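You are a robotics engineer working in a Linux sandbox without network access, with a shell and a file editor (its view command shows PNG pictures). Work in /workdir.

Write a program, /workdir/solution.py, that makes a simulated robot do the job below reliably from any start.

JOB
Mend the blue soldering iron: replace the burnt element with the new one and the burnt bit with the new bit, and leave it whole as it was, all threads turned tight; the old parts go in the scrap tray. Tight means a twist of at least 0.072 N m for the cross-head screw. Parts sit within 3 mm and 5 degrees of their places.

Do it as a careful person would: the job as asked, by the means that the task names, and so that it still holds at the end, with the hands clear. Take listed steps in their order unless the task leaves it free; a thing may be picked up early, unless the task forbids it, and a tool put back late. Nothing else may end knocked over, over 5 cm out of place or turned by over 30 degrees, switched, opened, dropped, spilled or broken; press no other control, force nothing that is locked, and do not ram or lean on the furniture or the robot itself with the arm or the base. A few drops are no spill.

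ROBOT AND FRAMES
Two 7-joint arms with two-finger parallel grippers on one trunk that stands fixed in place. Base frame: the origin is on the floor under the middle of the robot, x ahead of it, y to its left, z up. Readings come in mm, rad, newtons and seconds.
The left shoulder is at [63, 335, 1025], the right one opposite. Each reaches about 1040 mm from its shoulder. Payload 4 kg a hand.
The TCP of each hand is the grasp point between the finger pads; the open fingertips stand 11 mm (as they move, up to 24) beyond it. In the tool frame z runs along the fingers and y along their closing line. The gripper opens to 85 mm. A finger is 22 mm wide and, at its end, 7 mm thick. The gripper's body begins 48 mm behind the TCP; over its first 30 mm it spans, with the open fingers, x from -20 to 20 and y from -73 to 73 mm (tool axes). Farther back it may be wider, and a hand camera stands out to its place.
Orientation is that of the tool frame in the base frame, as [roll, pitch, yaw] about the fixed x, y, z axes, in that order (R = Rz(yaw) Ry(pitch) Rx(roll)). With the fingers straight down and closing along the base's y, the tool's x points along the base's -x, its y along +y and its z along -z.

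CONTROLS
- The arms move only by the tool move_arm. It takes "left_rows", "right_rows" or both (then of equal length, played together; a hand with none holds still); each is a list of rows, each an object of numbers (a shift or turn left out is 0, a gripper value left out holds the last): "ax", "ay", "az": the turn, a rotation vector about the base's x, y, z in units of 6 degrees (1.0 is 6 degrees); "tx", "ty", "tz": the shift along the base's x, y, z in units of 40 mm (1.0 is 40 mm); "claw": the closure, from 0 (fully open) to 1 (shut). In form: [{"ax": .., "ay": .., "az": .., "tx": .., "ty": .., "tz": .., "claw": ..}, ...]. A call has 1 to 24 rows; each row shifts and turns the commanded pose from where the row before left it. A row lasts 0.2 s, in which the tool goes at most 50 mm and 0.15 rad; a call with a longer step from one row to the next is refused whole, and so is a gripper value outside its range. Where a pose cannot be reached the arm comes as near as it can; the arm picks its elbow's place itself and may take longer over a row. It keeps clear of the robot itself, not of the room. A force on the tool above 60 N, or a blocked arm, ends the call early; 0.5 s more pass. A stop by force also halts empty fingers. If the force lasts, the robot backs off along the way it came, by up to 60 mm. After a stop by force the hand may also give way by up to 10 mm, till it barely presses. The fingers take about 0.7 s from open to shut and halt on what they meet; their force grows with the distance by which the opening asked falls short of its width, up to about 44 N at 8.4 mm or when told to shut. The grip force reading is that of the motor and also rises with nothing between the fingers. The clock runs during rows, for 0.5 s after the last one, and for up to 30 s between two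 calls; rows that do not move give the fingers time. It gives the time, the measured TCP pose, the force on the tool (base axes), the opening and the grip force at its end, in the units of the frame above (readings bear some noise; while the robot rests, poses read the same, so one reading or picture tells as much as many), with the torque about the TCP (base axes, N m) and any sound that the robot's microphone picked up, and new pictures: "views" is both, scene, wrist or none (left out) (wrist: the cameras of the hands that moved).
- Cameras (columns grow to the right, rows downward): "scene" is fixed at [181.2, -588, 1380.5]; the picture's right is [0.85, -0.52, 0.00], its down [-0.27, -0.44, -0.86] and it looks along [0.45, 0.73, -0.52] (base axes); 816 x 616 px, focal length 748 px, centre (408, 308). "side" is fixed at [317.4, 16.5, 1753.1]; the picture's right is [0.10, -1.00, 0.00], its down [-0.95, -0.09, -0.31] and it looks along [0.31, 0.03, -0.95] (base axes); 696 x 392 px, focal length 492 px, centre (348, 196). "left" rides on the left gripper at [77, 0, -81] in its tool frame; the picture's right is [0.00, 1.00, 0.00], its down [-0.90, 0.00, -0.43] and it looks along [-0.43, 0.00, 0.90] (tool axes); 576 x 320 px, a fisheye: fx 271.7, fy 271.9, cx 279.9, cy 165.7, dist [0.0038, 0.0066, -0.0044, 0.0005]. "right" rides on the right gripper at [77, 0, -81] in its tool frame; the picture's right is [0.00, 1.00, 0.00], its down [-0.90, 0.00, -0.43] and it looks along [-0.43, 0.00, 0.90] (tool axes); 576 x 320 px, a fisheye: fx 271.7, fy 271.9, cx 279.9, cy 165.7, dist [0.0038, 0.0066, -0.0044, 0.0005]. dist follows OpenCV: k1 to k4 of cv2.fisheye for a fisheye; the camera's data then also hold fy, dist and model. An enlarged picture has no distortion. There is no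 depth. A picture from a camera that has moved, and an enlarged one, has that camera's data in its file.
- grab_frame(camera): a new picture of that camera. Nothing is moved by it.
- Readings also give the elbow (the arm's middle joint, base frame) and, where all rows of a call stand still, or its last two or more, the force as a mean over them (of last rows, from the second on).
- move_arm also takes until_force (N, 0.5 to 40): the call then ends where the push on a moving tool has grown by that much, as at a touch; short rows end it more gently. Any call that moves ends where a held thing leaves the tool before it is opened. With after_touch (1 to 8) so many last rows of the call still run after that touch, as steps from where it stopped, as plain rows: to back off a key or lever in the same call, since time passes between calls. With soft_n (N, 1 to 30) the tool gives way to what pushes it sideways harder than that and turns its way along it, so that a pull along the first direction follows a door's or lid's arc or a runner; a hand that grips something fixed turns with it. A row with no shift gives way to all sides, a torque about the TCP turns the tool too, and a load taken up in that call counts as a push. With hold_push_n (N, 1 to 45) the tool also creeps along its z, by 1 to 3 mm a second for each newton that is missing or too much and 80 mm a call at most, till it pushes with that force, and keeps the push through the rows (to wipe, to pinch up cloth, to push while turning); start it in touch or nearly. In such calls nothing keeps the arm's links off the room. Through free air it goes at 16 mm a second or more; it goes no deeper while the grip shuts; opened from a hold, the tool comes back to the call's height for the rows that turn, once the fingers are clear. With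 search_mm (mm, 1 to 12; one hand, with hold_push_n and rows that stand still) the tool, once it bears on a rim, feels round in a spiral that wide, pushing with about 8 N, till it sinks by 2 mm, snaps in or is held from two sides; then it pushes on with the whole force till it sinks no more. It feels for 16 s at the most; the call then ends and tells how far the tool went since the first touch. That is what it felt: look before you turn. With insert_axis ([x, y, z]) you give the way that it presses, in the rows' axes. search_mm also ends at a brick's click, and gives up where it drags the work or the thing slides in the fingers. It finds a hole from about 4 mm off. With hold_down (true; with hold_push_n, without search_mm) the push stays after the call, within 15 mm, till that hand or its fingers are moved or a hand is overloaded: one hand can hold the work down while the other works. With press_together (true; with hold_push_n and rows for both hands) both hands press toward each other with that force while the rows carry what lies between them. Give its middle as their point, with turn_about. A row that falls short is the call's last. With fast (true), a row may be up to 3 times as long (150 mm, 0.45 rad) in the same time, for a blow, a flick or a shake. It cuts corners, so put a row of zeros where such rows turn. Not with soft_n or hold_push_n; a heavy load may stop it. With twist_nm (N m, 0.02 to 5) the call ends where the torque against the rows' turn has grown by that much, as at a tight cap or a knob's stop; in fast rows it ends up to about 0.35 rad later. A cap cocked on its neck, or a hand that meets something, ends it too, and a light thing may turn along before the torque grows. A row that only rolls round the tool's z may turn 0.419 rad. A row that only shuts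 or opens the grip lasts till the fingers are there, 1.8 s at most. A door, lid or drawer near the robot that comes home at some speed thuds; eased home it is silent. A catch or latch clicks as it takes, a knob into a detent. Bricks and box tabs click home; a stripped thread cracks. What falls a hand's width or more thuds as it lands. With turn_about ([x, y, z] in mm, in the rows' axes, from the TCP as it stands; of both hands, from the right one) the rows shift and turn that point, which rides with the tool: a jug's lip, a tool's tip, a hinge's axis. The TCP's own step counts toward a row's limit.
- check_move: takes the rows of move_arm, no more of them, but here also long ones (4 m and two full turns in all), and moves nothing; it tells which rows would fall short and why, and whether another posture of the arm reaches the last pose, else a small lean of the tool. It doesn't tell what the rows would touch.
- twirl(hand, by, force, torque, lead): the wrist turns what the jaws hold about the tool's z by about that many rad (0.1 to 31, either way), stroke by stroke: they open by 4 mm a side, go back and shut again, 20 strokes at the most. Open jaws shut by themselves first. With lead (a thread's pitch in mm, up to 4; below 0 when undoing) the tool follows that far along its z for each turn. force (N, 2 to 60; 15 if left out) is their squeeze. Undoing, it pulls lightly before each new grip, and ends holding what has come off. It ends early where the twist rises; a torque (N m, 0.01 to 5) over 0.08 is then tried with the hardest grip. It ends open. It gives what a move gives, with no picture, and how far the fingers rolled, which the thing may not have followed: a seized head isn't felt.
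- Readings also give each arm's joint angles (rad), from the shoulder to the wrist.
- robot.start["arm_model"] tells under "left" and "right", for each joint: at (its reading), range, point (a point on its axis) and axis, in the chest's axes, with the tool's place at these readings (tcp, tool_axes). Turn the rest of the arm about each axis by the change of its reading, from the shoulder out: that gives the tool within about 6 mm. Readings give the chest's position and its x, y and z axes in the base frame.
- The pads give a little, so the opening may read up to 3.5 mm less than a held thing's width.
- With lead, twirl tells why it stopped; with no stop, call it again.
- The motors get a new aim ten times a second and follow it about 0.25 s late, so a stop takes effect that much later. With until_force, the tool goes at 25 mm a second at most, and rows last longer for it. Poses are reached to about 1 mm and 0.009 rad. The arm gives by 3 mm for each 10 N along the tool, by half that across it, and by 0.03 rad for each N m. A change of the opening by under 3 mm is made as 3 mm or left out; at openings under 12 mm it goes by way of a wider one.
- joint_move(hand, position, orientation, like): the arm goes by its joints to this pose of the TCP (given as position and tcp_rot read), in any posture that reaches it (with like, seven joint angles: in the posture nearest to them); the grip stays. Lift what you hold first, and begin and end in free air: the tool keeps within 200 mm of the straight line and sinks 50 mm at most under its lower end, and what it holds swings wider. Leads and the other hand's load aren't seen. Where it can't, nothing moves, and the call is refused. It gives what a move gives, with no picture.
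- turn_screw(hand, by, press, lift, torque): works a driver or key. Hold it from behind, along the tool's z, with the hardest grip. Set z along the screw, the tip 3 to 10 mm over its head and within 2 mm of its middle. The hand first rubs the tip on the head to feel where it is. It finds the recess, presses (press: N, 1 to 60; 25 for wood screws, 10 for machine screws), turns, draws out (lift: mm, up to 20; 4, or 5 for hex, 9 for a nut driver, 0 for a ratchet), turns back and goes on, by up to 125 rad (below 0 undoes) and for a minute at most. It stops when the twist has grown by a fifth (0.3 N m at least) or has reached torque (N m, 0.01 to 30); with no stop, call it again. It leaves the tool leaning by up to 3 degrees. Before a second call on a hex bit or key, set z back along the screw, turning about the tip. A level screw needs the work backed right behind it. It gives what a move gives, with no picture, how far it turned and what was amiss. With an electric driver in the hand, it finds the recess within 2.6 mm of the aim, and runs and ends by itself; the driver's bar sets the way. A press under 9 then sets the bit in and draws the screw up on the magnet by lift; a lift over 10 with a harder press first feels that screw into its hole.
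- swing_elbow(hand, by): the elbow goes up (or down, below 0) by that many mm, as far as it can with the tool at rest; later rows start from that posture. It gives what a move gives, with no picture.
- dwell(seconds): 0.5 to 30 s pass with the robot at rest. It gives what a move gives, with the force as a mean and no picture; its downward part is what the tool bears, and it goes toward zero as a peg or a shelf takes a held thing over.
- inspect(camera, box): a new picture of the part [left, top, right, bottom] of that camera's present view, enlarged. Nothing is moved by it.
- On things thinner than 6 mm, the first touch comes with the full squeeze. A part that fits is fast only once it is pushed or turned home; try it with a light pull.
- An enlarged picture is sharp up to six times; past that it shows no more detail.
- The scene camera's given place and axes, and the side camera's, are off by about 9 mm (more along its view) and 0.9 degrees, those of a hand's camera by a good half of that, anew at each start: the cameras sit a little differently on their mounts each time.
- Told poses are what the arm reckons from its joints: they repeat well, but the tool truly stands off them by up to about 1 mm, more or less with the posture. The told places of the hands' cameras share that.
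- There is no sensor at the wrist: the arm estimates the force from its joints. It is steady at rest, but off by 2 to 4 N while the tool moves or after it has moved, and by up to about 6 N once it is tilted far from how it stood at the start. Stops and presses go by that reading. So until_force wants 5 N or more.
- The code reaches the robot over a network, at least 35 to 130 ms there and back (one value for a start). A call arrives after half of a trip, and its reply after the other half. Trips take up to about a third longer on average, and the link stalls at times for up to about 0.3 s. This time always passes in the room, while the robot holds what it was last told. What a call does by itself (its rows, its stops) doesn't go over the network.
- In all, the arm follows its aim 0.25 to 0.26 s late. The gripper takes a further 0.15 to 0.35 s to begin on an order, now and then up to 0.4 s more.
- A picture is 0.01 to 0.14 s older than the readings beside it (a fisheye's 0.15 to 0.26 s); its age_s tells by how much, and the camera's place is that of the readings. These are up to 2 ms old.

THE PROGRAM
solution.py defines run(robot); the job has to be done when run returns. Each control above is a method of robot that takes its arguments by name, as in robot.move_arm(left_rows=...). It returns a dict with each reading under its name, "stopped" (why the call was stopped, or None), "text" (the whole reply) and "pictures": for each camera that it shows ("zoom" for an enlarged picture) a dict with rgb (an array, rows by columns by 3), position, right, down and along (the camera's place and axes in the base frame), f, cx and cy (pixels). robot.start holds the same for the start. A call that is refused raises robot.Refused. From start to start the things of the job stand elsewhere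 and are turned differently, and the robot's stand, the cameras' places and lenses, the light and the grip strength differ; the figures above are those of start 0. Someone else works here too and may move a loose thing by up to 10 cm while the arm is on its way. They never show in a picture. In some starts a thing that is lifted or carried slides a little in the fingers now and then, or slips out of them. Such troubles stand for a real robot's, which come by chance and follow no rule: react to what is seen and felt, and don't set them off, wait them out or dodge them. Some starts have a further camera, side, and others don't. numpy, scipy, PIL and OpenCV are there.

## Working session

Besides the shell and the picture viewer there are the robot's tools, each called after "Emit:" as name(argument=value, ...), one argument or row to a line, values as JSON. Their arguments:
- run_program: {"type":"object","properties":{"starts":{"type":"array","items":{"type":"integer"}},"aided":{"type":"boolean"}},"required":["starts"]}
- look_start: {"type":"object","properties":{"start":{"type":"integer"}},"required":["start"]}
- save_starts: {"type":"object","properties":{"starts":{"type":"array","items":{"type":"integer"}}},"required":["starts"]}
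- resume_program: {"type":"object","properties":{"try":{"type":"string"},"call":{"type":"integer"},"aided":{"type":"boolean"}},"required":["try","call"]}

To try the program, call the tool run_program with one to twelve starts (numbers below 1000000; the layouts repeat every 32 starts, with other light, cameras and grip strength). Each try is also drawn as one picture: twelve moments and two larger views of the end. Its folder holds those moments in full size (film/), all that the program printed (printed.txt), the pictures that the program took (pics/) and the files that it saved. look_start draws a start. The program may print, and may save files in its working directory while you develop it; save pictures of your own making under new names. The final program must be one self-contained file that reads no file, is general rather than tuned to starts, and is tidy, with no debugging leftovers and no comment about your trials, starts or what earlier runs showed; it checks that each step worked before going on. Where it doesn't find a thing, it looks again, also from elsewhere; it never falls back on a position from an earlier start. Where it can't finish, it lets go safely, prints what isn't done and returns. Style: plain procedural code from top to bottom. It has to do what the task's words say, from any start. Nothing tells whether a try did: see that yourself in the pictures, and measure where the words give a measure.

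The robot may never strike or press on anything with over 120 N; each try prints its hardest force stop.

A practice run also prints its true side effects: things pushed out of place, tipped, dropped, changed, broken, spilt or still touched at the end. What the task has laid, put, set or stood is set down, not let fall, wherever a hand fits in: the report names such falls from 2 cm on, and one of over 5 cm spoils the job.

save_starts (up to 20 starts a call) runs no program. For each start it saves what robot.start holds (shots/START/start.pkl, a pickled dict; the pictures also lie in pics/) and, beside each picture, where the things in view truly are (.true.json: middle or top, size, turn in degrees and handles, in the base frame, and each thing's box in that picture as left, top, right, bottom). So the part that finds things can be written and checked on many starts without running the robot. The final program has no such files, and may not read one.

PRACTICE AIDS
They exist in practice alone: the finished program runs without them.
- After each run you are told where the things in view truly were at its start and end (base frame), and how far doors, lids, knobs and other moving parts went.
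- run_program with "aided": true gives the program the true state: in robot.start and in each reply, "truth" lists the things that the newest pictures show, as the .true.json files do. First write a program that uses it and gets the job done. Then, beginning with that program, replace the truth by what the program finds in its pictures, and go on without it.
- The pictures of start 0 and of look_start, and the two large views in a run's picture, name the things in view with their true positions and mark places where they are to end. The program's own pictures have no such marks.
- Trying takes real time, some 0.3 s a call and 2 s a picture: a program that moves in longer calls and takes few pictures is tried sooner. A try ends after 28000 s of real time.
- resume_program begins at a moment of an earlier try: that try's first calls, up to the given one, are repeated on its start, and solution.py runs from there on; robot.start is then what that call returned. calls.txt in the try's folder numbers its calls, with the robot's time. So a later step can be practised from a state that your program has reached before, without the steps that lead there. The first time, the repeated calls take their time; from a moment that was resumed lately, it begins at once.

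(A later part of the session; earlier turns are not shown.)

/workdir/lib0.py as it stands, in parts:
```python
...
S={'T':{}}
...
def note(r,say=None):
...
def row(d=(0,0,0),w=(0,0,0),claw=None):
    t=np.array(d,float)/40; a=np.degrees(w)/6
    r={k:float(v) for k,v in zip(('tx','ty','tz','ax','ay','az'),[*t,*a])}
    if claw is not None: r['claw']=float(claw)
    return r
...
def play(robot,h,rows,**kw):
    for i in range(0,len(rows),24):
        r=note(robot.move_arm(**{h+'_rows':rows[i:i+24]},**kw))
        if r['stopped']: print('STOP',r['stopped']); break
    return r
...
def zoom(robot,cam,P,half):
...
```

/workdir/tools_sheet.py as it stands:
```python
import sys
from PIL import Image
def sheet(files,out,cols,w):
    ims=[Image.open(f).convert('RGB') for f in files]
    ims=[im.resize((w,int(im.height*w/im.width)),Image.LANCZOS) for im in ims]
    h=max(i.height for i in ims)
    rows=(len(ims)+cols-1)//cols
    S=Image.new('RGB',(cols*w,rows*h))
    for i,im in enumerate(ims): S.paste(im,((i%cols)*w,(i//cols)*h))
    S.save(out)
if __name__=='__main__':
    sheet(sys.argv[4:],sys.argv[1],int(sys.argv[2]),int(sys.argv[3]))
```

View /workdir/start0/pics/000_scene.png

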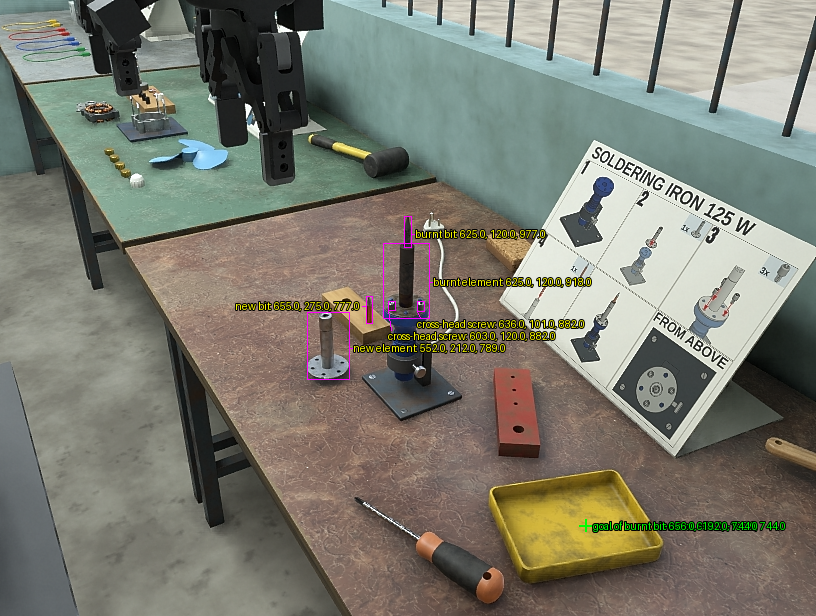

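```bash
cd /workdir; ls shots/0 shots/0/pics; python3 -c "
import json,glob
for f in sorted(glob.glob('shots/0/pics/*.true.json'))[:1]:
    d=json.load(open(f)); 
    for t in (d if isinstance(d,list) else d['things']): print(t)
"; ls runs/004_start0/pics | head -50; ls runs/005_start0/pics | head -60; cat runs/005_start0/printed.txt | cut -c1-260 | head -80
```

```text
shots/0:
pics
start.pkl

shots/0/pics:
000_left.json
000_left.png
000_left.true.json
000_right.json
000_right.png
000_right.true.json
000_scene.json
000_scene.png
000_scene.true.json
000_side.json
000_side.png
000_side.true.json
{'name': 'new element', 'centre': [552.0, 212.0, 789.0], 'size': [60.0, 60.0, 99.0], 'yaw': 19.0, 'tilt': 0, 'foot_top_z': [740.0, 839.0], 'box': [284, 175, 311, 212]}
{'name': 'new bit', 'centre': [655.0, 275.0, 777.0], 'size': [8.0, 8.0, 62.0], 'yaw': -89.0, 'tilt': 0, 'foot_top_z': [746.0, 808.0]}
{'name': 'cross-head screw', 'centre': [636.0, 101.0, 882.0], 'size': [9.0, 9.0, 19.0], 'yaw': -90.0, 'tilt': 0, 'foot_top_z': [872.0, 891.0]}
{'name': 'cross-head screw', 'centre': [603.0, 120.0, 882.0], 'size': [9.0, 9.0, 19.0], 'yaw': -90.0, 'tilt': 0, 'foot_top_z': [872.0, 891.0]}
{'name': 'burnt element', 'centre': [625.0, 120.0, 918.0], 'size': [60.0, 60.0, 99.0], 'yaw': -90.0, 'tilt': 0, 'foot_top_z': [869.0, 968.0], 'box': [237, 237, 268, 285]}
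{'name': 'burnt bit', 'centre': [625.0, 120.0, 977.0], 'size': [8.0, 8.0, 62.0], 'yaw': -90.0, 'tilt': 0, 'foot_top_z': [946.0, 1008.0], 'box': [244, 279, 252, 299]}
{'name': 'iron scrap', 'top': [656.0, -192.0, 744.0], 'size': [114.0, 154.0], 'yaw': -108.0}
000_left.json
000_left.png
000_right.json
000_right.png
000_scene.json
000_scene.png
000_side.json
000_side.png
001_zoom.json
001_zoom.png
002_zoom.json
002_zoom.png
003_zoom.json
003_zoom.png
004_zoom.json
004_zoom.png
007_left.json
007_left.png
008_zoom.json
008_zoom.png
012_left.json
012_left.png
013_zoom.json
013_zoom.png
017_left.json
017_left.png
018_zoom.json
018_zoom.png
022_left.json
022_left.png
023_zoom.json
023_zoom.png
028_right.json
028_right.png
029_zoom.json
029_zoom.png
032_right.json
032_right.png
033_zoom.json
033_zoom.png
000_left.json
000_left.png
000_right.json
000_right.png
000_scene.json
000_scene.png
000_side.json
000_side.png
009_zoom.json
009_zoom.png
024_right.json
024_right.png
029_zoom.json
029_zoom.png
031_right.json
031_right.png
041_right.json
041_right.png
041_scene.json
041_scene.png
046_left.json
046_left.png
046_scene.json
046_scene.png
049_right.json
049_right.png
049_scene.json
049_scene.png
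053_left.json
053_left.png
053_scene.json
053_scene.png
 t 9.1 right p [570.0, 53.7, 1031.8] rot [3.133, -1.047, 0.884] F [1.8, -0.8, 0.7] M [0.0, -0.07, 0.33] w 34.5 0.0 q [0.454, 0.4, -0.038, 1.972, -2.189, 0.4, 2.445] []
 t 11.0 right p [618.1, 112.1, 988.0] rot [3.138, -1.046, 0.874] F [0.7, -0.1, 1.6] M [-0.09, 0.03, 0.12] w 34.5 0.0 q [0.571, 0.599, 0.03, 1.789, -2.307, 0.391, 2.501] []
(array([-0.22,  0.06,  0.  ]), array([-0.12, -0.03, -0.1 ]))
grip t 12.4 right p [617.3, 113.2, 988.3] rot [3.14, -1.046, 0.874] F [-0.8, -0.3, 2.2] M [0.08, 0.08, 0.28] w 7.5 43.8 q [0.569, 0.599, 0.026, 1.789, -2.306, 0.393, 2.499] []
zoom refused 323 is not a number from 0 to 320
pull t 13.6 right p [617.1, 113.0, 988.6] rot [-3.14, -1.044, 0.871] F [-0.7, 0.8, 0.3] M [0.15, 0.04, 0.31] w 7.5 43.6 q [0.567, 0.597, 0.023, 1.787, -2.3, 0.389, 2.494] []
pull t 14.4 right p [617.5, 112.8, 992.2] rot [-3.133, -1.042, 0.866] F [-1.9, 1.2, -0.8] M [0.15, -0.04, 0.2] w 7.5 44.2 q [0.555, 0.592, 0.007, 1.782, -2.276, 0.375, 2.473] []
pull t 15.2 right p [617.4, 112.7, 995.6] rot [-3.133, -1.042, 0.866] F [-2.6, 0.1, 0.1] M [0.09, 0.03, 0.23] w 7.5 44.2 q [0.55, 0.586, 0.0, 1.778, -2.264, 0.368, 2.461] []
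pull t 16.1 right p [617.7, 112.9, 999.6] rot [-3.134, -1.043, 0.867] F [-2.2, 0.1, -0.7] M [0.16, 0.0, 0.3] w 7.5 43.8 q [0.543, 0.579, -0.009, 1.773, -2.248, 0.358, 2.449] []
pull t 16.9 right p [617.6, 112.9, 1002.5] rot [-3.133, -1.043, 0.866] F [-1.6, 0.4, 0.4] M [0.09, 0.17, 0.22] w 7.5 44.1 q [0.538, 0.574, -0.017, 1.77, -2.236, 0.351, 2.436] []
pull t 17.7 right p [617.6, 112.9, 1005.3] rot [-3.133, -1.046, 0.865] F [-1.1, 3.8, 1.1] M [-0.17, 0.24, -0.04] w 7.5 43.2 q [0.534, 0.571, -0.023, 1.77, -2.227, 0.347, 2.429] []
pull t 18.6 right p [617.7, 112.8, 1007.9] rot [-3.131, -1.042, 0.864] F [-1.7, 2.3, -1.0] M [0.07, 0.08, 0.11] w 7.5 43.4 q [0.525, 0.567, -0.035, 1.765, -2.208, 0.335, 2.412] []
pull t 19.6 right p [618.7, 111.4, 1011.5] rot [-3.14, -1.044, 0.869] F [1.4, 0.1, -0.3] M [-0.01, 0.02, 0.23] w 7.5 43.8 q [0.524, 0.56, -0.035, 1.763, -2.201, 0.328, 2.407] []
pull t 20.4 right p [618.2, 112.1, 1015.0] rot [-3.141, -1.044, 0.873] F [0.1, 0.8, 1.7] M [-0.29, -0.03, 0.07] w 7.5 43.8 q [0.517, 0.555, -0.047, 1.758, -2.183, 0.318, 2.393] []
pull t 21.2 right p [618.3, 112.0, 1018.1] rot [-3.138, -1.044, 0.869] F [1.8, -0.2, 0.6] M [-0.16, -0.01, 0.27] w 7.5 43.8 q [0.51, 0.552, -0.058, 1.754, -2.169, 0.311, 2.379] []
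pull t 22.1 right p [618.4, 111.5, 1020.9] rot [3.141, -1.044, 0.873] F [1.5, 0.2, 0.4] M [-0.19, 0.02, 0.28] w 7.5 43.5 q [0.503, 0.546, -0.066, 1.751, -2.152, 0.302, 2.365] []
pull t 22.9 right p [618.5, 111.8, 1023.8] rot [-3.138, -1.046, 0.869] F [0.3, 0.9, -0.4] M [-0.17, -0.24, 0.11] w 7.5 43.7 q [0.496, 0.543, -0.079, 1.747, -2.136, 0.293, 2.351] []
    {'name': 'new bit', 'centre': [655.0, 275.0, 777.0], 'yaw': -89.0, 'tilt': 0, 'foot_top_z': [746.0, 808.0]}
    {'name': 'burnt bit', 'centre': [627.0, 118.0, 1043.0], 'yaw': -88.0, 'tilt': 0, 'foot_top_z': [1011.0, 1074.0]}
STOP stopped in row 2 (right hand): the force on the tool changed by as much as was asked; the commanded pose now lies on the row's line, as far along as the tool got
  short right [ 656. -222.  759.] (array([ 0.4, -0.8, 31.9]), array([-0.28, -0.03,  0.17]))
touch t 31.8 right p [656.4, -222.8, 790.9] rot [3.138, 0.178, 0.875] F [3.0, -3.2, 3.9] M [0.36, 0.43, 0.0] w 7.5 44.1 q [0.518, 1.133, 0.756, 0.99, -0.559, 1.344, 0.962] ["stopped in row 2 (right hand): the force on the tool changed by as much as was asked; 
open t 33.2 right p [655.5, -222.1, 790.9] rot [3.14, 0.171, 0.875] F [2.0, -3.6, 2.0] M [0.47, 0.24, 0.01] w 30.5 0.1 q [0.52, 1.126, 0.754, 1.004, -0.562, 1.332, 0.969] []
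    {'name': 'new bit', 'centre': [655.0, 275.0, 777.0], 'yaw': -89.0, 'tilt': 0, 'foot_top_z': [746.0, 808.0]}
    {'name': 'burnt bit', 'centre': [623.0, -165.0, 748.0], 'yaw': -74.0, 'tilt': 90, 'foot_top_z': [743.0, 754.0]}
real 55.47368097305298
grip driver t 40.1 right p [502.8, -143.0, 766.4] rot [3.14, 0.0, 1.871] F [-0.9, -1.9, 0.7] M [0.25, -0.13, 0.13] w 26.5 44.4 q [0.679, 0.799, 0.442, 1.745, -0.49, 0.709, 1.895] []
zoom refused 653 is not a number from 0 to 616
handover t 48.9 right p [399.4, -0.5, 1011.6] rot [3.14, 0.0, -1.571] F [-0.8, -1.5, 0.3] M [0.19, -0.09, 0.12] w 26.0 43.5 q [1.517, 0.763, 1.463, 1.464, -0.757, 1.574, -1.667] []
    {'name': 'cross screwdriver', 'centre': [400.0, -15.0, 1002.0], 'yaw': -90.0, 'tilt': 10, 'foot_top_z': [981.0, 1023.0], 'handles': [[401.0, 41.0, 1000.0]]}
 t 52.0 left p [400.8, 149.9, 1000.4] rot [0.326, -1.57, 1.247] F [1.0, -0.9, 0.3] M [-0.34, 0.31, -0.41] w 59.2 0.0 q [-0.291, 0.827, 0.103, 2.145, -1.229, 1.703, 3.007] []
 t 54.2 left p [401.3, 43.3, 1000.5] rot [1.023, -1.571, 0.544] F [0.9, -2.0, -0.4] M [-0.42, 0.25, -0.66] w 59.2 0.0 q [-0.087, 0.819, -0.024, 2.211, -1.496, 1.562, 3.028] []
    {'name': 'cross screwdriver', 'centre': [401.0, -15.0, 1002.0], 'yaw': -90.0, 'tilt': 10, 'foot_top_z': [981.0, 1023.0], 'handles': [[401.0, 41.0, 1000.0]]}
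grip t 57.0 left p [401.2, 43.3, 1000.4] rot [-2.04, -1.57, -2.674] F [0.8, -1.9, -0.3] M [-0.42, 0.22, -0.66] w 31.5 44.6 q [-0.087, 0.819, -0.024, 2.211, -1.496, 1.562, 3.028] []
 t 57.0 right p [399.8, -0.6, 1011.4] rot [3.14, 0.002, -1.571] F [0.2, -0.5, 1.5] M [0.04, 0.09, 0.09] w 26.0 43.8 q [1.515, 0.763, 1.463, 1.464, -0.759, 1.574, -1.665] []
released t 59.2 left p [401.3, 43.3, 1000.2] rot [-1.213, -1.571, 2.782] F [1.0, -2.0, -0.5] M [-0.41, 0.16, -0.61] w 31.5 44.1 q [-0.087, 0.819, -0.024, 2.211, -1.497, 1.56, 3.028] []
    {'name': 'cross screwdriver', 'centre': [401.0, -15.0, 1002.0], 'yaw': -90.0, 'tilt': 10, 'foot_top_z': [980.0, 1023.0], 'handles': [[401.0, 41.0, 999.0]]}
 t 66.4 left p [480.6, 150.0, 1101.9] rot [-3.133, 0.0, -1.574] F [-1.3, -0.8, -0.2] M [0.0, -0.33, -0.03] w 31.5 43.9 q [0.567, 0.34, 0.248, 1.269, -0.079, 1.534, 1.244] []
  short left [ 480  150 1100] (array([-1.6, -0.1, -2.1]), array([-0.38, -0.11, -0.23]))
 t 69.5 left p [478.4, 149.9, 1097.9] rot [3.135, -0.002, -0.004] F [1.3, -0.6, 0.1] M [0.03, 0.22, 0.15] w 31.5 43.5 q [0.752, 0.358, 0.539, 1.292, -0.187, 1.538, -0.232] []
    {'name': 'cross screwdriver', 'centre': [480.0, 149.0, 1039.0], 'yaw': -15.0, 'tilt': 88, 'foot_top_z': [937.0, 1142.0], 'handles': [[478.0, 150.0, 1096.0]]}
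real 106.9453136920929
```

```bash
cd /workdir; python3 tools_sheet.py tmp/a.png 4 480 runs/004_start0/pics/00[1-4]_zoom.png runs/004_start0/pics/008_zoom.png runs/004_start0/pics/013_zoom.png runs/004_start0/pics/018_zoom.png runs/004_start0/pics/023_zoom.png runs/004_start0/pics/029_zoom.png runs/004_start0/pics/033_zoom.png runs/005_start0/pics/029_zoom.png runs/005_start0/pics/049_right.png; ls runs/012_start0/pics runs/007_start0/pics runs/008_start0/pics | head -80
```

```text
runs/007_start0/pics:
056_left.json
056_left.png
056_scene.json
056_scene.png
064_zoom.json
064_zoom.png
067_zoom.json
067_zoom.png
070_zoom.json
070_zoom.png

runs/008_start0/pics:
056_left.json
056_left.png
056_scene.json
056_scene.png
064_zoom.json
064_zoom.png
065_zoom.json
065_zoom.png
068_zoom.json
068_zoom.png
071_zoom.json
071_zoom.png

runs/012_start0/pics:
123_zoom.json
123_zoom.png
129_zoom.json
129_zoom.png
135_zoom.json
135_zoom.png
141_zoom.json
141_zoom.png
147_zoom.json
147_zoom.png
153_zoom.json
153_zoom.png
159_zoom.json
159_zoom.png
165_zoom.json
165_zoom.png
170_zoom.json
170_zoom.png
173_zoom.json
173_zoom.png
```

View /workdir/tmp/a.png

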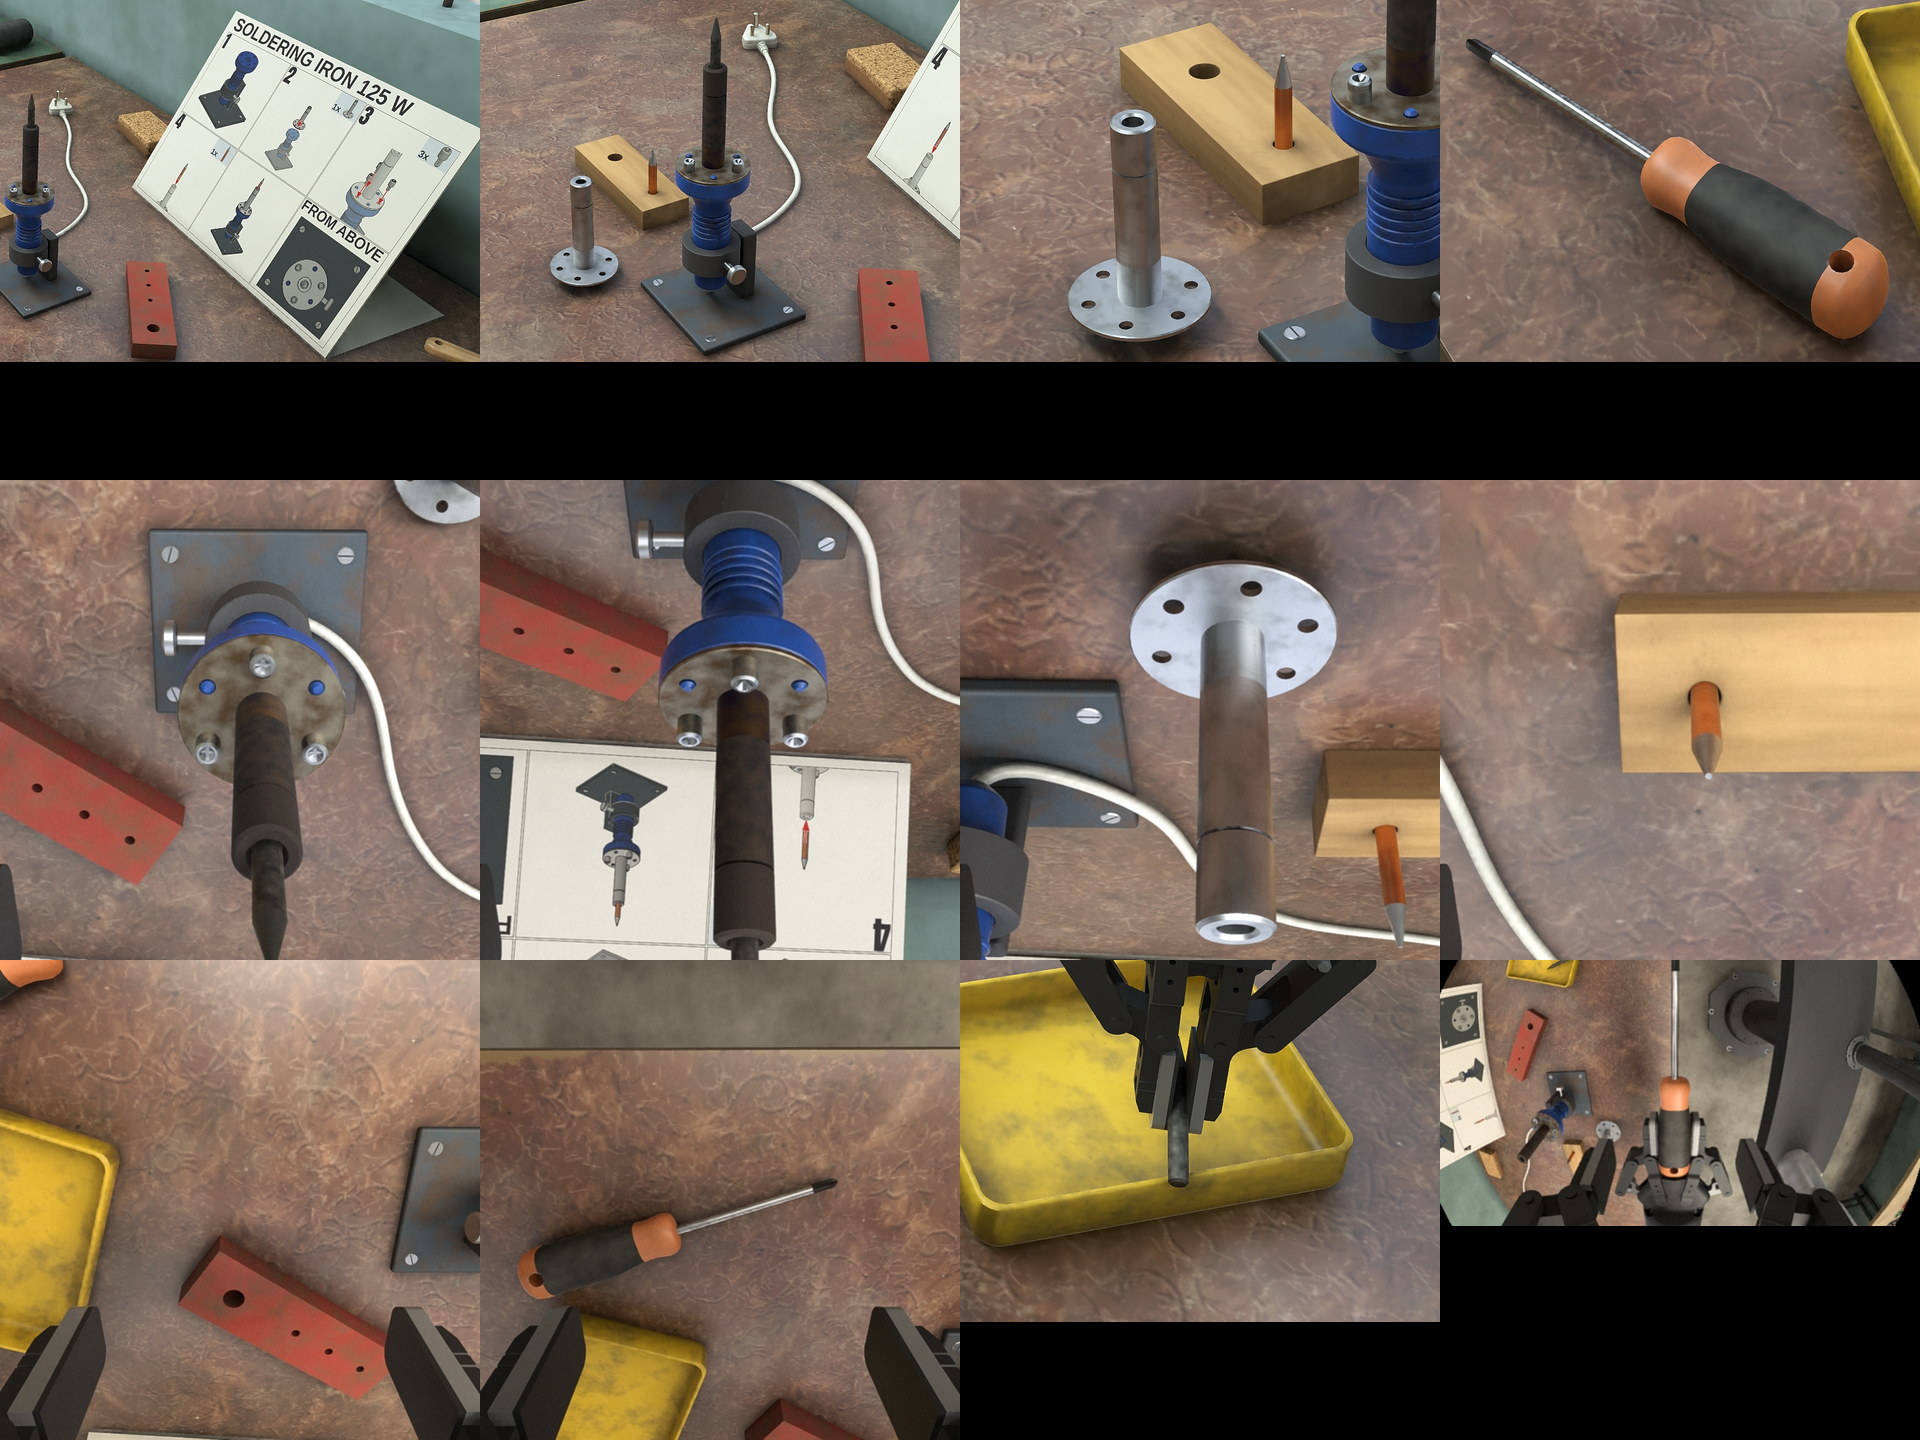

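```bash
cd /workdir; python3 tools_sheet.py tmp/a.png 4 480 runs/007_start0/pics/056_left.png runs/007_start0/pics/056_scene.png runs/007_start0/pics/06*_zoom.png runs/008_start0/pics/06*_zoom.png runs/012_start0/pics/{123,165,170,173}_zoom.png runs/005_start0/pics/053_left.png; cat runs/012_start0/printed.txt | cut -c1-200 | tail -50
```

```text
up 151.1 tip [603.06 120.45 900.02] F [0.3, -1.1, -4.4] M [0.04, -0.17, 0.07] q7 -2.108  []
back 156.3 tip [604.26 121.82 899.26] F [-0.1, -0.6, -1.9] M [-0.01, -0.08, 0.04] q7 2.157  []
down 157.5 tip [604.87 121.48 897.3 ] F [-2.6, 0.8, 12.9] M [-0.09, -0.01, 0.14] q7 2.152  []
fast 162.8 tip [603.87 126.12 887.  ] F [0.4, 2.7, -1.3] M [0.37, 0.4, -0.09] q7 -2.128  []
    screw [603.0, 120.0, 884.0] -153.0 0 [875.0, 894.0]
up 163.8 tip [605.07 122.87 899.24] F [0.5, 0.3, -1.3] M [-0.31, -0.03, 0.05] q7 -2.121  []
back 169.1 tip [605.09 123.36 900.08] F [0.0, -1.5, -0.3] M [0.08, 0.02, -0.03] q7 2.164  []
down 170.3 tip [604.49 121.38 889.59] F [-1.1, -1.4, 5.2] M [-0.08, 0.04, -0.07] q7 2.161  []
fast 175.6 tip [604.82 118.74 890.29] F [-2.7, -2.2, 3.0] M [-0.43, -0.12, -0.13] q7 -2.103  []
    screw [603.0, 120.0, 885.0] 111.0 0 [875.0, 894.0]
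up 176.7 tip [606.64 122.5  900.32] F [-0.5, 0.1, -0.4] M [-0.05, -0.21, -0.15] q7 -2.117  []
back 181.9 tip [606.38 122.34 900.48] F [-1.1, -0.8, -2.9] M [-0.11, -0.35, 0.17] q7 2.182  []
down 183.2 tip [605.68 121.81 892.33] F [-3.7, 1.4, 4.6] M [-0.27, -0.08, 0.26] q7 2.175  []
fast 188.4 tip [604.5  118.64 891.04] F [-4.0, -2.9, 4.7] M [-0.13, -0.15, -0.03] q7 -2.101  []
    screw [603.0, 120.0, 885.0] 21.0 0 [876.0, 895.0]
up 189.4 tip [606.05 121.89 899.6 ] F [0.4, -0.4, -1.5] M [-0.24, -0.16, -0.06] q7 -2.114  []
back 194.6 tip [605.19 120.82 899.68] F [-0.2, -0.7, -1.4] M [-0.08, -0.12, 0.11] q7 2.183  []
down 195.8 tip [604.54 121.44 890.96] F [-1.2, 0.2, 4.0] M [0.04, 0.25, 0.06] q7 2.178  []
fast 201.1 tip [604.88 118.84 891.42] F [-2.6, -2.1, 4.6] M [-0.19, 0.05, -0.07] q7 -2.094  []
    screw [603.0, 120.0, 886.0] -69.0 0 [876.0, 895.0]
up 202.1 tip [605.38 122.14 899.3 ] F [-0.7, 0.3, -1.3] M [-0.17, -0.34, 0.04] q7 -2.103  []
back 207.3 tip [605.57 120.55 899.38] F [-1.6, -0.3, -1.3] M [-0.21, -0.41, -0.06] q7 2.159  []
down 208.6 tip [604.46 121.11 891.47] F [-3.3, 0.7, 6.1] M [0.19, -0.04, 0.2] q7 2.154  []
fast 213.8 tip [604.59 118.31 892.07] F [-2.8, -2.0, 5.4] M [-0.16, -0.29, -0.13] q7 -2.126  []
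    screw [603.0, 120.0, 887.0] -159.0 0 [877.0, 896.0]
up 214.8 tip [604.81 121.08 899.99] F [-0.7, -1.1, -3.4] M [0.18, -0.33, 0.01] q7 -2.135  []
back 220.0 tip [604.54 121.04 899.8 ] F [-0.2, -0.3, -1.6] M [-0.24, -0.2, 0.03] q7 2.169  []
down 221.2 tip [604.88 121.32 892.04] F [-2.6, 0.6, 7.4] M [0.01, 0.0, 0.06] q7 2.164  []
fast 226.5 tip [605.04 118.85 892.14] F [-0.7, -0.7, 4.9] M [-0.5, 0.05, 0.0] q7 -2.117  []
    screw [603.0, 120.0, 887.0] 112.0 0 [877.0, 896.0]
up 227.5 tip [604.18 120.83 899.19] F [-0.7, -0.3, -1.2] M [-0.38, -0.39, 0.0] q7 -2.124  []
back 232.7 tip [604.4  121.41 899.85] F [-1.3, 1.4, -1.8] M [-0.46, -0.52, 0.15] q7 2.176  []
down 234.0 tip [604.91 120.97 892.21] F [-1.6, 1.7, 5.9] M [-0.21, -0.04, 0.09] q7 2.171  []
fast 239.2 tip [605.2  118.63 892.26] F [-2.5, -0.1, 5.6] M [-0.37, -0.32, 0.02] q7 -2.103  []
    screw [603.0, 120.0, 887.0] 21.0 0 [877.0, 896.0]
up 240.2 tip [604.8  121.01 899.45] F [-1.0, 0.4, -1.5] M [-0.37, -0.27, 0.0] q7 -2.112  []
back 245.5 tip [605.18 121.41 900.01] F [0.1, -0.4, -0.5] M [-0.24, -0.17, -0.15] q7 2.169  []
down 246.7 tip [605.07 121.46 892.25] F [-1.2, -0.5, 6.9] M [0.2, -0.02, 0.13] q7 2.164  []
fast 251.9 tip [604.79 118.55 892.28] F [-2.3, -1.2, 7.5] M [-0.33, 0.21, 0.04] q7 -2.093  []
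    screw [603.0, 120.0, 887.0] -68.0 0 [877.0, 896.0]
up 253.0 tip [605.13 123.36 899.66] F [-1.0, 0.5, -1.2] M [-0.19, -0.12, -0.01] q7 -2.101  []
back 258.3 tip [605.04 122.78 899.83] F [0.1, -1.9, -1.2] M [0.05, -0.11, 0.03] q7 2.15  []
down 259.5 tip [604.71 121.54 892.96] F [-1.6, -1.4, 7.3] M [-0.12, 0.0, 0.05] q7 2.159  []
fast 264.8 tip [604.95 118.79 892.06] F [-3.4, -2.2, 6.7] M [-0.32, 0.03, -0.01] q7 -2.133  []
    screw [603.0, 120.0, 887.0] -158.0 0 [877.0, 896.0]
up 265.7 tip [606.44 122.19 899.43] F [-0.9, -0.8, -0.5] M [-0.1, -0.18, -0.2] q7 -2.14  []
    screw [603.0, 120.0, 887.0] -158.0 0 [877.0, 896.0]
real 190.69875478744507
```

View /workdir/tmp/a.png

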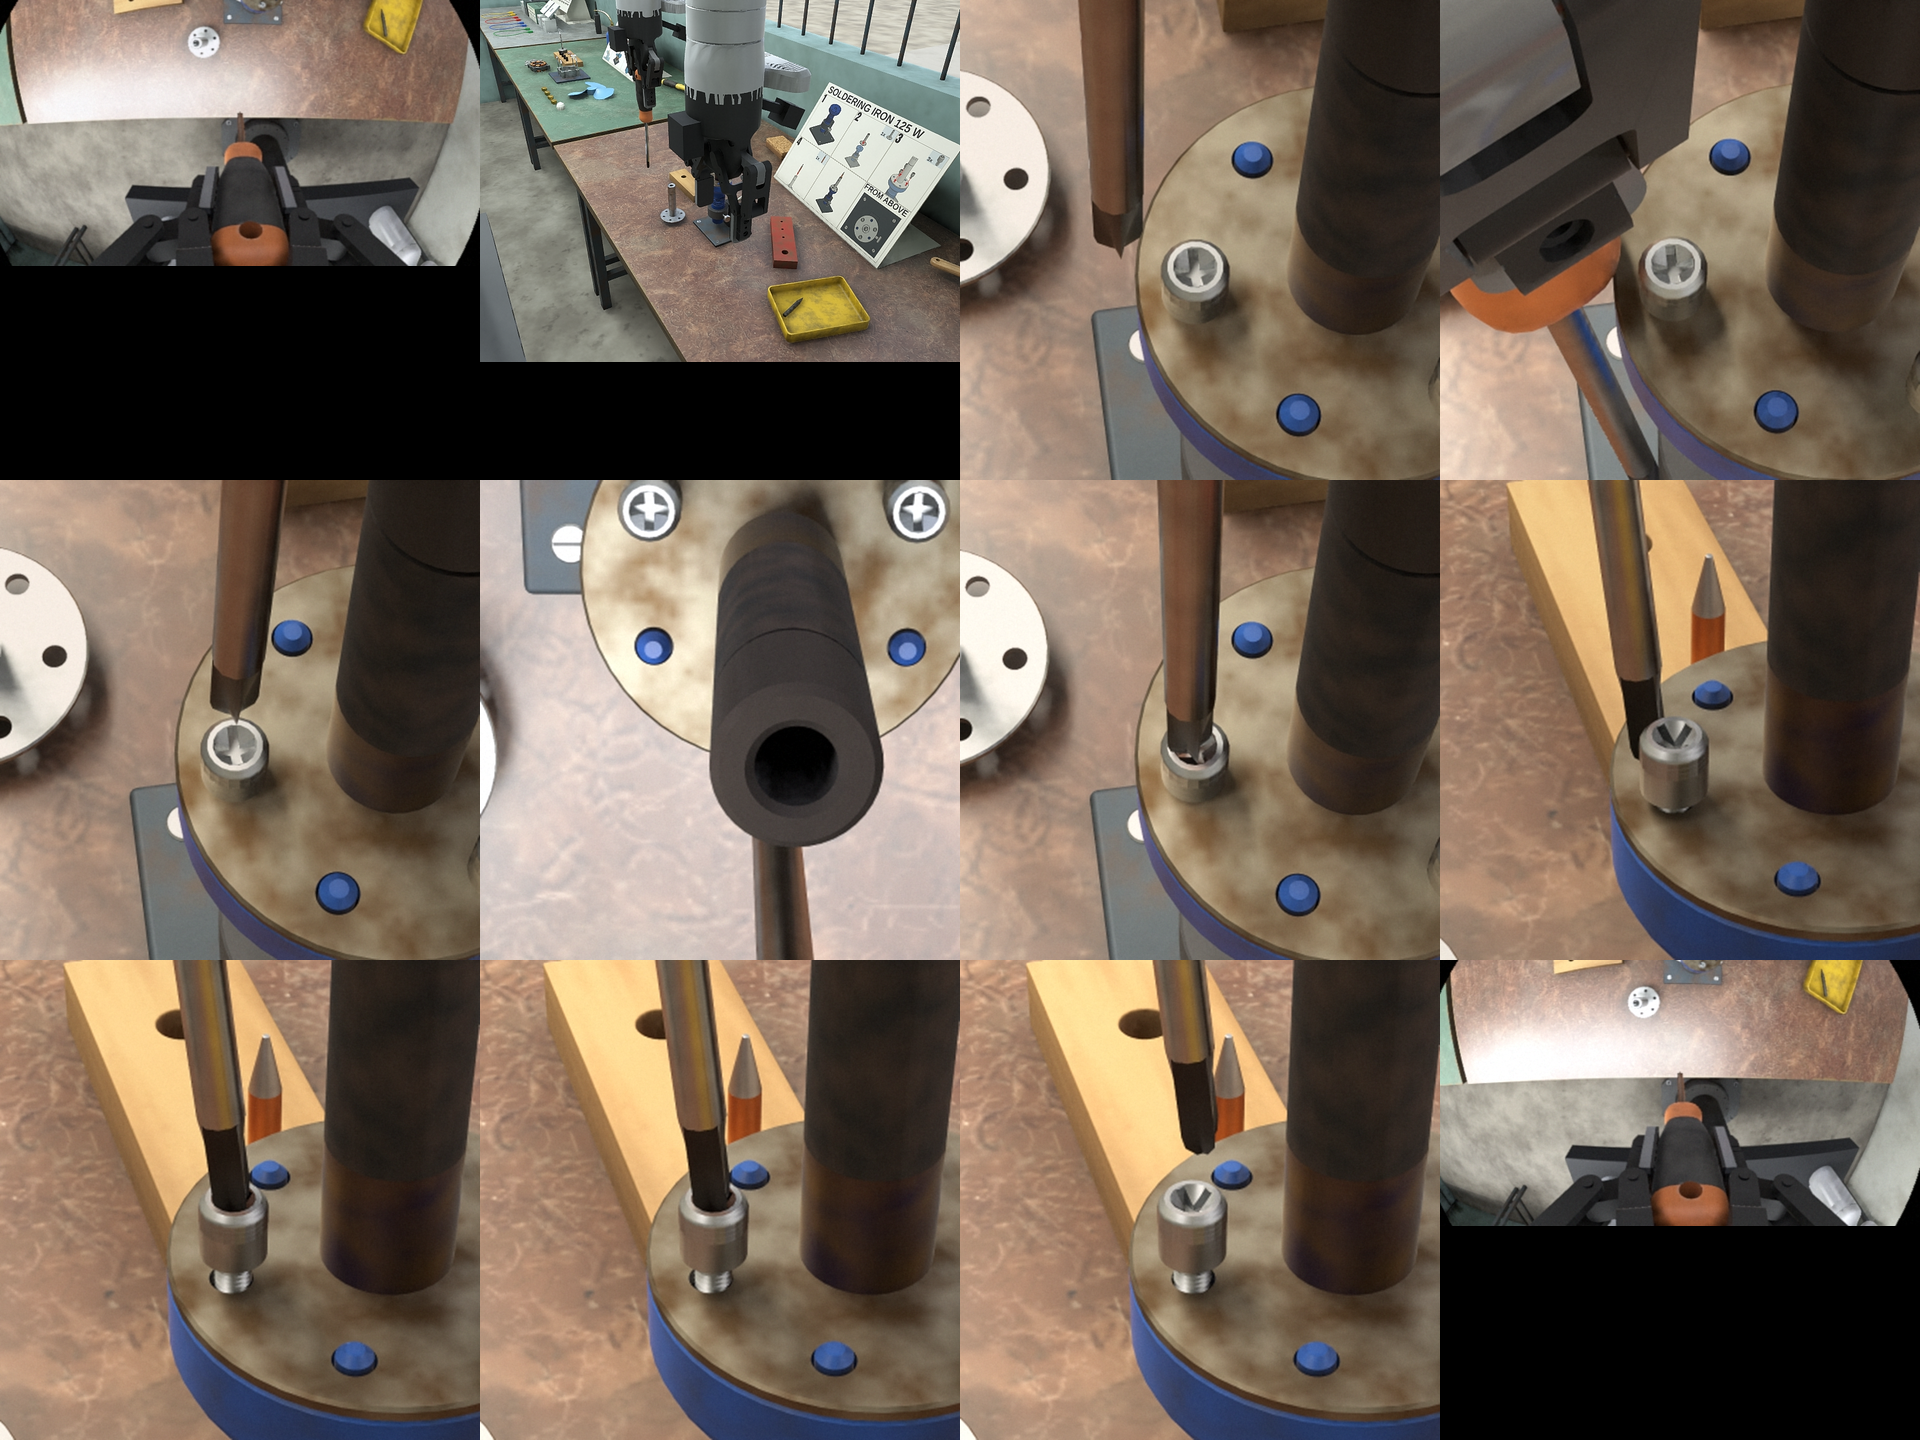

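```bash
cd /workdir; tail -3 runs/012_start0/calls.txt | cut -c1-200; cat > e.py <<'EOF'
tip=np.array([-4.8,0.7,156.4])
def tipnow():
    return S['left'][0]+S['left'][1]@tip
def sc():
    for t in S['truth']:
        if t['name']=='cross-head screw' and t['centre'][0]<615: return t
def b2(r,tag):
    t=sc()
    print(tag,r['time_s'],'tip',tipnow(),'F',r['left_wrist_force'],'M',r['left_moment'],'q7',r['left_joint angles'][6],'| screw',t and (t['centre'],t['yaw'],t['foot_top_z']),r['stopped'] or '',[l for l in r['text'].split('\n') if 'sound' in l or 'heard' in l])
def spin(robot,ax,ang,dz,n,**kw):
    return play(robot,'left',[row((0,0,dz/n),ax*ang/n)]*n+[row()]*2,turn_about=[float(v) for v in S['left'][1]@tip],**kw)
def run(robot):
    note(robot.start)
    t0=time.time()
    c=np.array([603,120,893.])
    L=Rot.from_rotvec(np.radians(6)*np.array([-0.36,-0.93,0])).as_matrix()
    ax=L@Z
    zoom(robot,'right',c,25)
    for k in range(12):
        r=play(robot,'left',[row((0,0,-4))]*3+[row()]*2); b2(r,'down')
        if sc()['foot_top_z'][1]<=892 and k>=6:
            for j in range(18):
                r=spin(robot,ax,-np.pi/12,-0.03,2); b2(r,'   step')
        else:
            r=spin(robot,ax,-1.5*np.pi,-0.6,21,fast=True); b2(r,'fast')
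        zoom(robot,'right',c,25)
        r=play(robot,'left',[row((0,0,12))]); b2(r,'up')
        r=spin(robot,ax,1.5*np.pi,0,21,fast=True); b2(r,'back')
    print('real',time.time()-t0)
EOF
cat lib0.py e.py > solution.py
```

```text
134 264.9 s inspect
135 265.7 s move_arm
136 265.9 s inspect
```

Emit:
resume_program(
  try="runs/012_start0",
  call=136,
  aided=true,
)

```text
start 0: the program ran to its end; ended at 430 s after 61 calls; force stops 0; side effects: bay screwdriver is still touched; picture: runs/013_start0/film.png
truly, at the start (base frame, mm): new element middle [552.0, 212.0, 789.0], turned 19.0 degrees; new bit middle [655.0, 275.0, 777.0], turned -89.0 degrees; cross-head screw middle [636.0, 101.0, 882.0], turned -90.0 degrees; cross-head screw middle [603.0, 120.0, 882.0], turned -90.0 degrees; burnt element middle [625.0, 120.0, 918.0], turned -90.0 degrees; burnt bit middle [625.0, 120.0, 977.0], turned -90.0 degrees; iron scrap top [656.0, -192.0, 744.0], turned -108.0 degrees
truly, at the end (base frame, mm): new element middle [552.0, 212.0, 789.0], turned 19.0 degrees; new bit middle [655.0, 275.0, 777.0], turned -89.0 degrees; cross-head screw middle [636.0, 101.0, 882.0], turned -90.0 degrees; cross-head screw middle [636.0, 139.0, 882.0], turned -90.0 degrees; cross-head screw middle [603.0, 120.0, 884.0], turned 26.0 degrees; burnt element middle [625.0, 120.0, 918.0], turned -90.0 degrees; burnt bit middle [623.0, -165.0, 748.0], turned -74.0 degrees; cross screwdriver middle [597.0, 119.0, 1003.0], turned -42.0 degrees; screw block middle [726.0, -1.0, 751.0], turned -124.0 degrees; scrap tray middle [656.0, -191.0, 752.0], turned -108.0 degrees; spares block middle [654.0, 320.0, 751.0], turned -89.0 degrees; leaflet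 middle [965.0, 31.0, 873.0], turned -96.0 degrees; white mains cord middle [792.0, 292.0, 745.0]
0.1, -0.8, -2.0] M [0.07, -0.25, -0.08] q7 -2.192 | screw ([603.0, 120.0, 886.0], -83.0, [877.0, 896.0])  []
down 377.8 tip [604.96 117.81 892.78] F [-2.3, 0.1, 7.9] M [-0.32, 0.16, 0.04] q7 -2.185 | screw ([603.0, 120.0, 886.0], -83.0, [877.0, 896.0])  []
fast 383.2 tip [604.59 121.78 891.19] F [-2.0, 1.7, 3.7] M [0.19, 0.0, -0.01] q7 2.086 | screw ([603.0, 120.0, 886.0], 27.0, [876.0, 895.0])  []
up 384.2 tip [605.31 117.69 900.07] F [-0.1, -0.3, -3.4] M [-0.13, -0.25, 0.01] q7 2.093 | screw ([603.0, 120.0, 886.0], 26.0, [876.0, 895.0])  []
back 389.7 tip [605.15 119.31 899.4 ] F [-0.8, 0.3, -1.4] M [-0.18, -0.37, -0.03] q7 -2.169 | screw ([603.0, 120.0, 886.0], 26.0, [876.0, 895.0])  []
down 391.3 tip [604.86 118.13 891.37] F [-1.7, 0.9, 3.3] M [-0.3, -0.33, 0.17] q7 -2.171 | screw ([603.0, 120.0, 886.0], 26.0, [876.0, 895.0])  []
fast 396.7 tip [604.96 121.54 890.62] F [-1.6, 1.8, 4.3] M [0.23, -0.2, 0.2] q7 2.117 | screw ([603.0, 120.0, 885.0], 117.0, [876.0, 895.0])  []
up 397.7 tip [604.28 117.26 899.38] F [-0.2, -0.1, -2.2] M [-0.09, -0.26, -0.06] q7 2.126 | screw ([603.0, 120.0, 885.0], 116.0, [876.0, 895.0])  []
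back 403.1 tip [605.12 118.05 899.81] F [-0.6, 0.1, -2.5] M [-0.14, -0.23, 0.03] q7 -2.189 | screw ([603.0, 120.0, 885.0], 116.0, [876.0, 895.0])  []
down 404.8 tip [604.9  118.11 890.71] F [-1.5, -0.3, 2.5] M [-0.16, -0.17, -0.03] q7 -2.183 | screw ([603.0, 120.0, 885.0], 115.0, [876.0, 895.0])  []
fast 410.2 tip [605.08 121.46 890.07] F [-2.0, 2.4, 2.9] M [0.03, 0.18, 0.02] q7 2.11 | screw ([603.0, 120.0, 884.0], -153.0, [875.0, 894.0])  []
up 411.2 tip [605.68 117.3  899.88] F [0.4, -1.2, -3.4] M [-0.16, -0.32, -0.01] q7 2.117 | screw ([603.0, 120.0, 885.0], -153.0, [875.0, 894.0])  []
back 416.7 tip [606.45 117.34 900.28] F [0.7, -1.8, -0.7] M [0.17, 0.05, 0.04] q7 -2.196 | screw ([603.0, 120.0, 885.0], -153.0, [875.0, 894.0])  []
down 418.3 tip [606.43 117.65 892.74] F [-0.7, -0.6, 7.2] M [0.03, 0.04, 0.18] q7 -2.19 | screw ([603.0, 120.0, 884.0], -153.0, [875.0, 894.0])  []
fast 423.8 tip [604.62 121.63 889.48] F [-1.5, 3.6, 2.4] M [0.16, 0.11, -0.11] q7 2.101 | screw ([603.0, 120.0, 884.0], 26.0, [875.0, 894.0])  []
up 424.7 tip [606.65 116.28 899.66] F [-1.3, -0.4, -0.7] M [-0.11, -0.18, -0.07] q7 2.11 | screw ([603.0, 120.0, 884.0], 26.0, [875.0, 894.0])  []
back 430.2 tip [606.49 116.67 899.79] F [-1.2, 0.2, -3.8] M [-0.15, -0.47, -0.07] q7 -2.197 | screw ([603.0, 120.0, 884.0], 26.0, [875.0, 894.0])  []
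real 268.58036375045776
```

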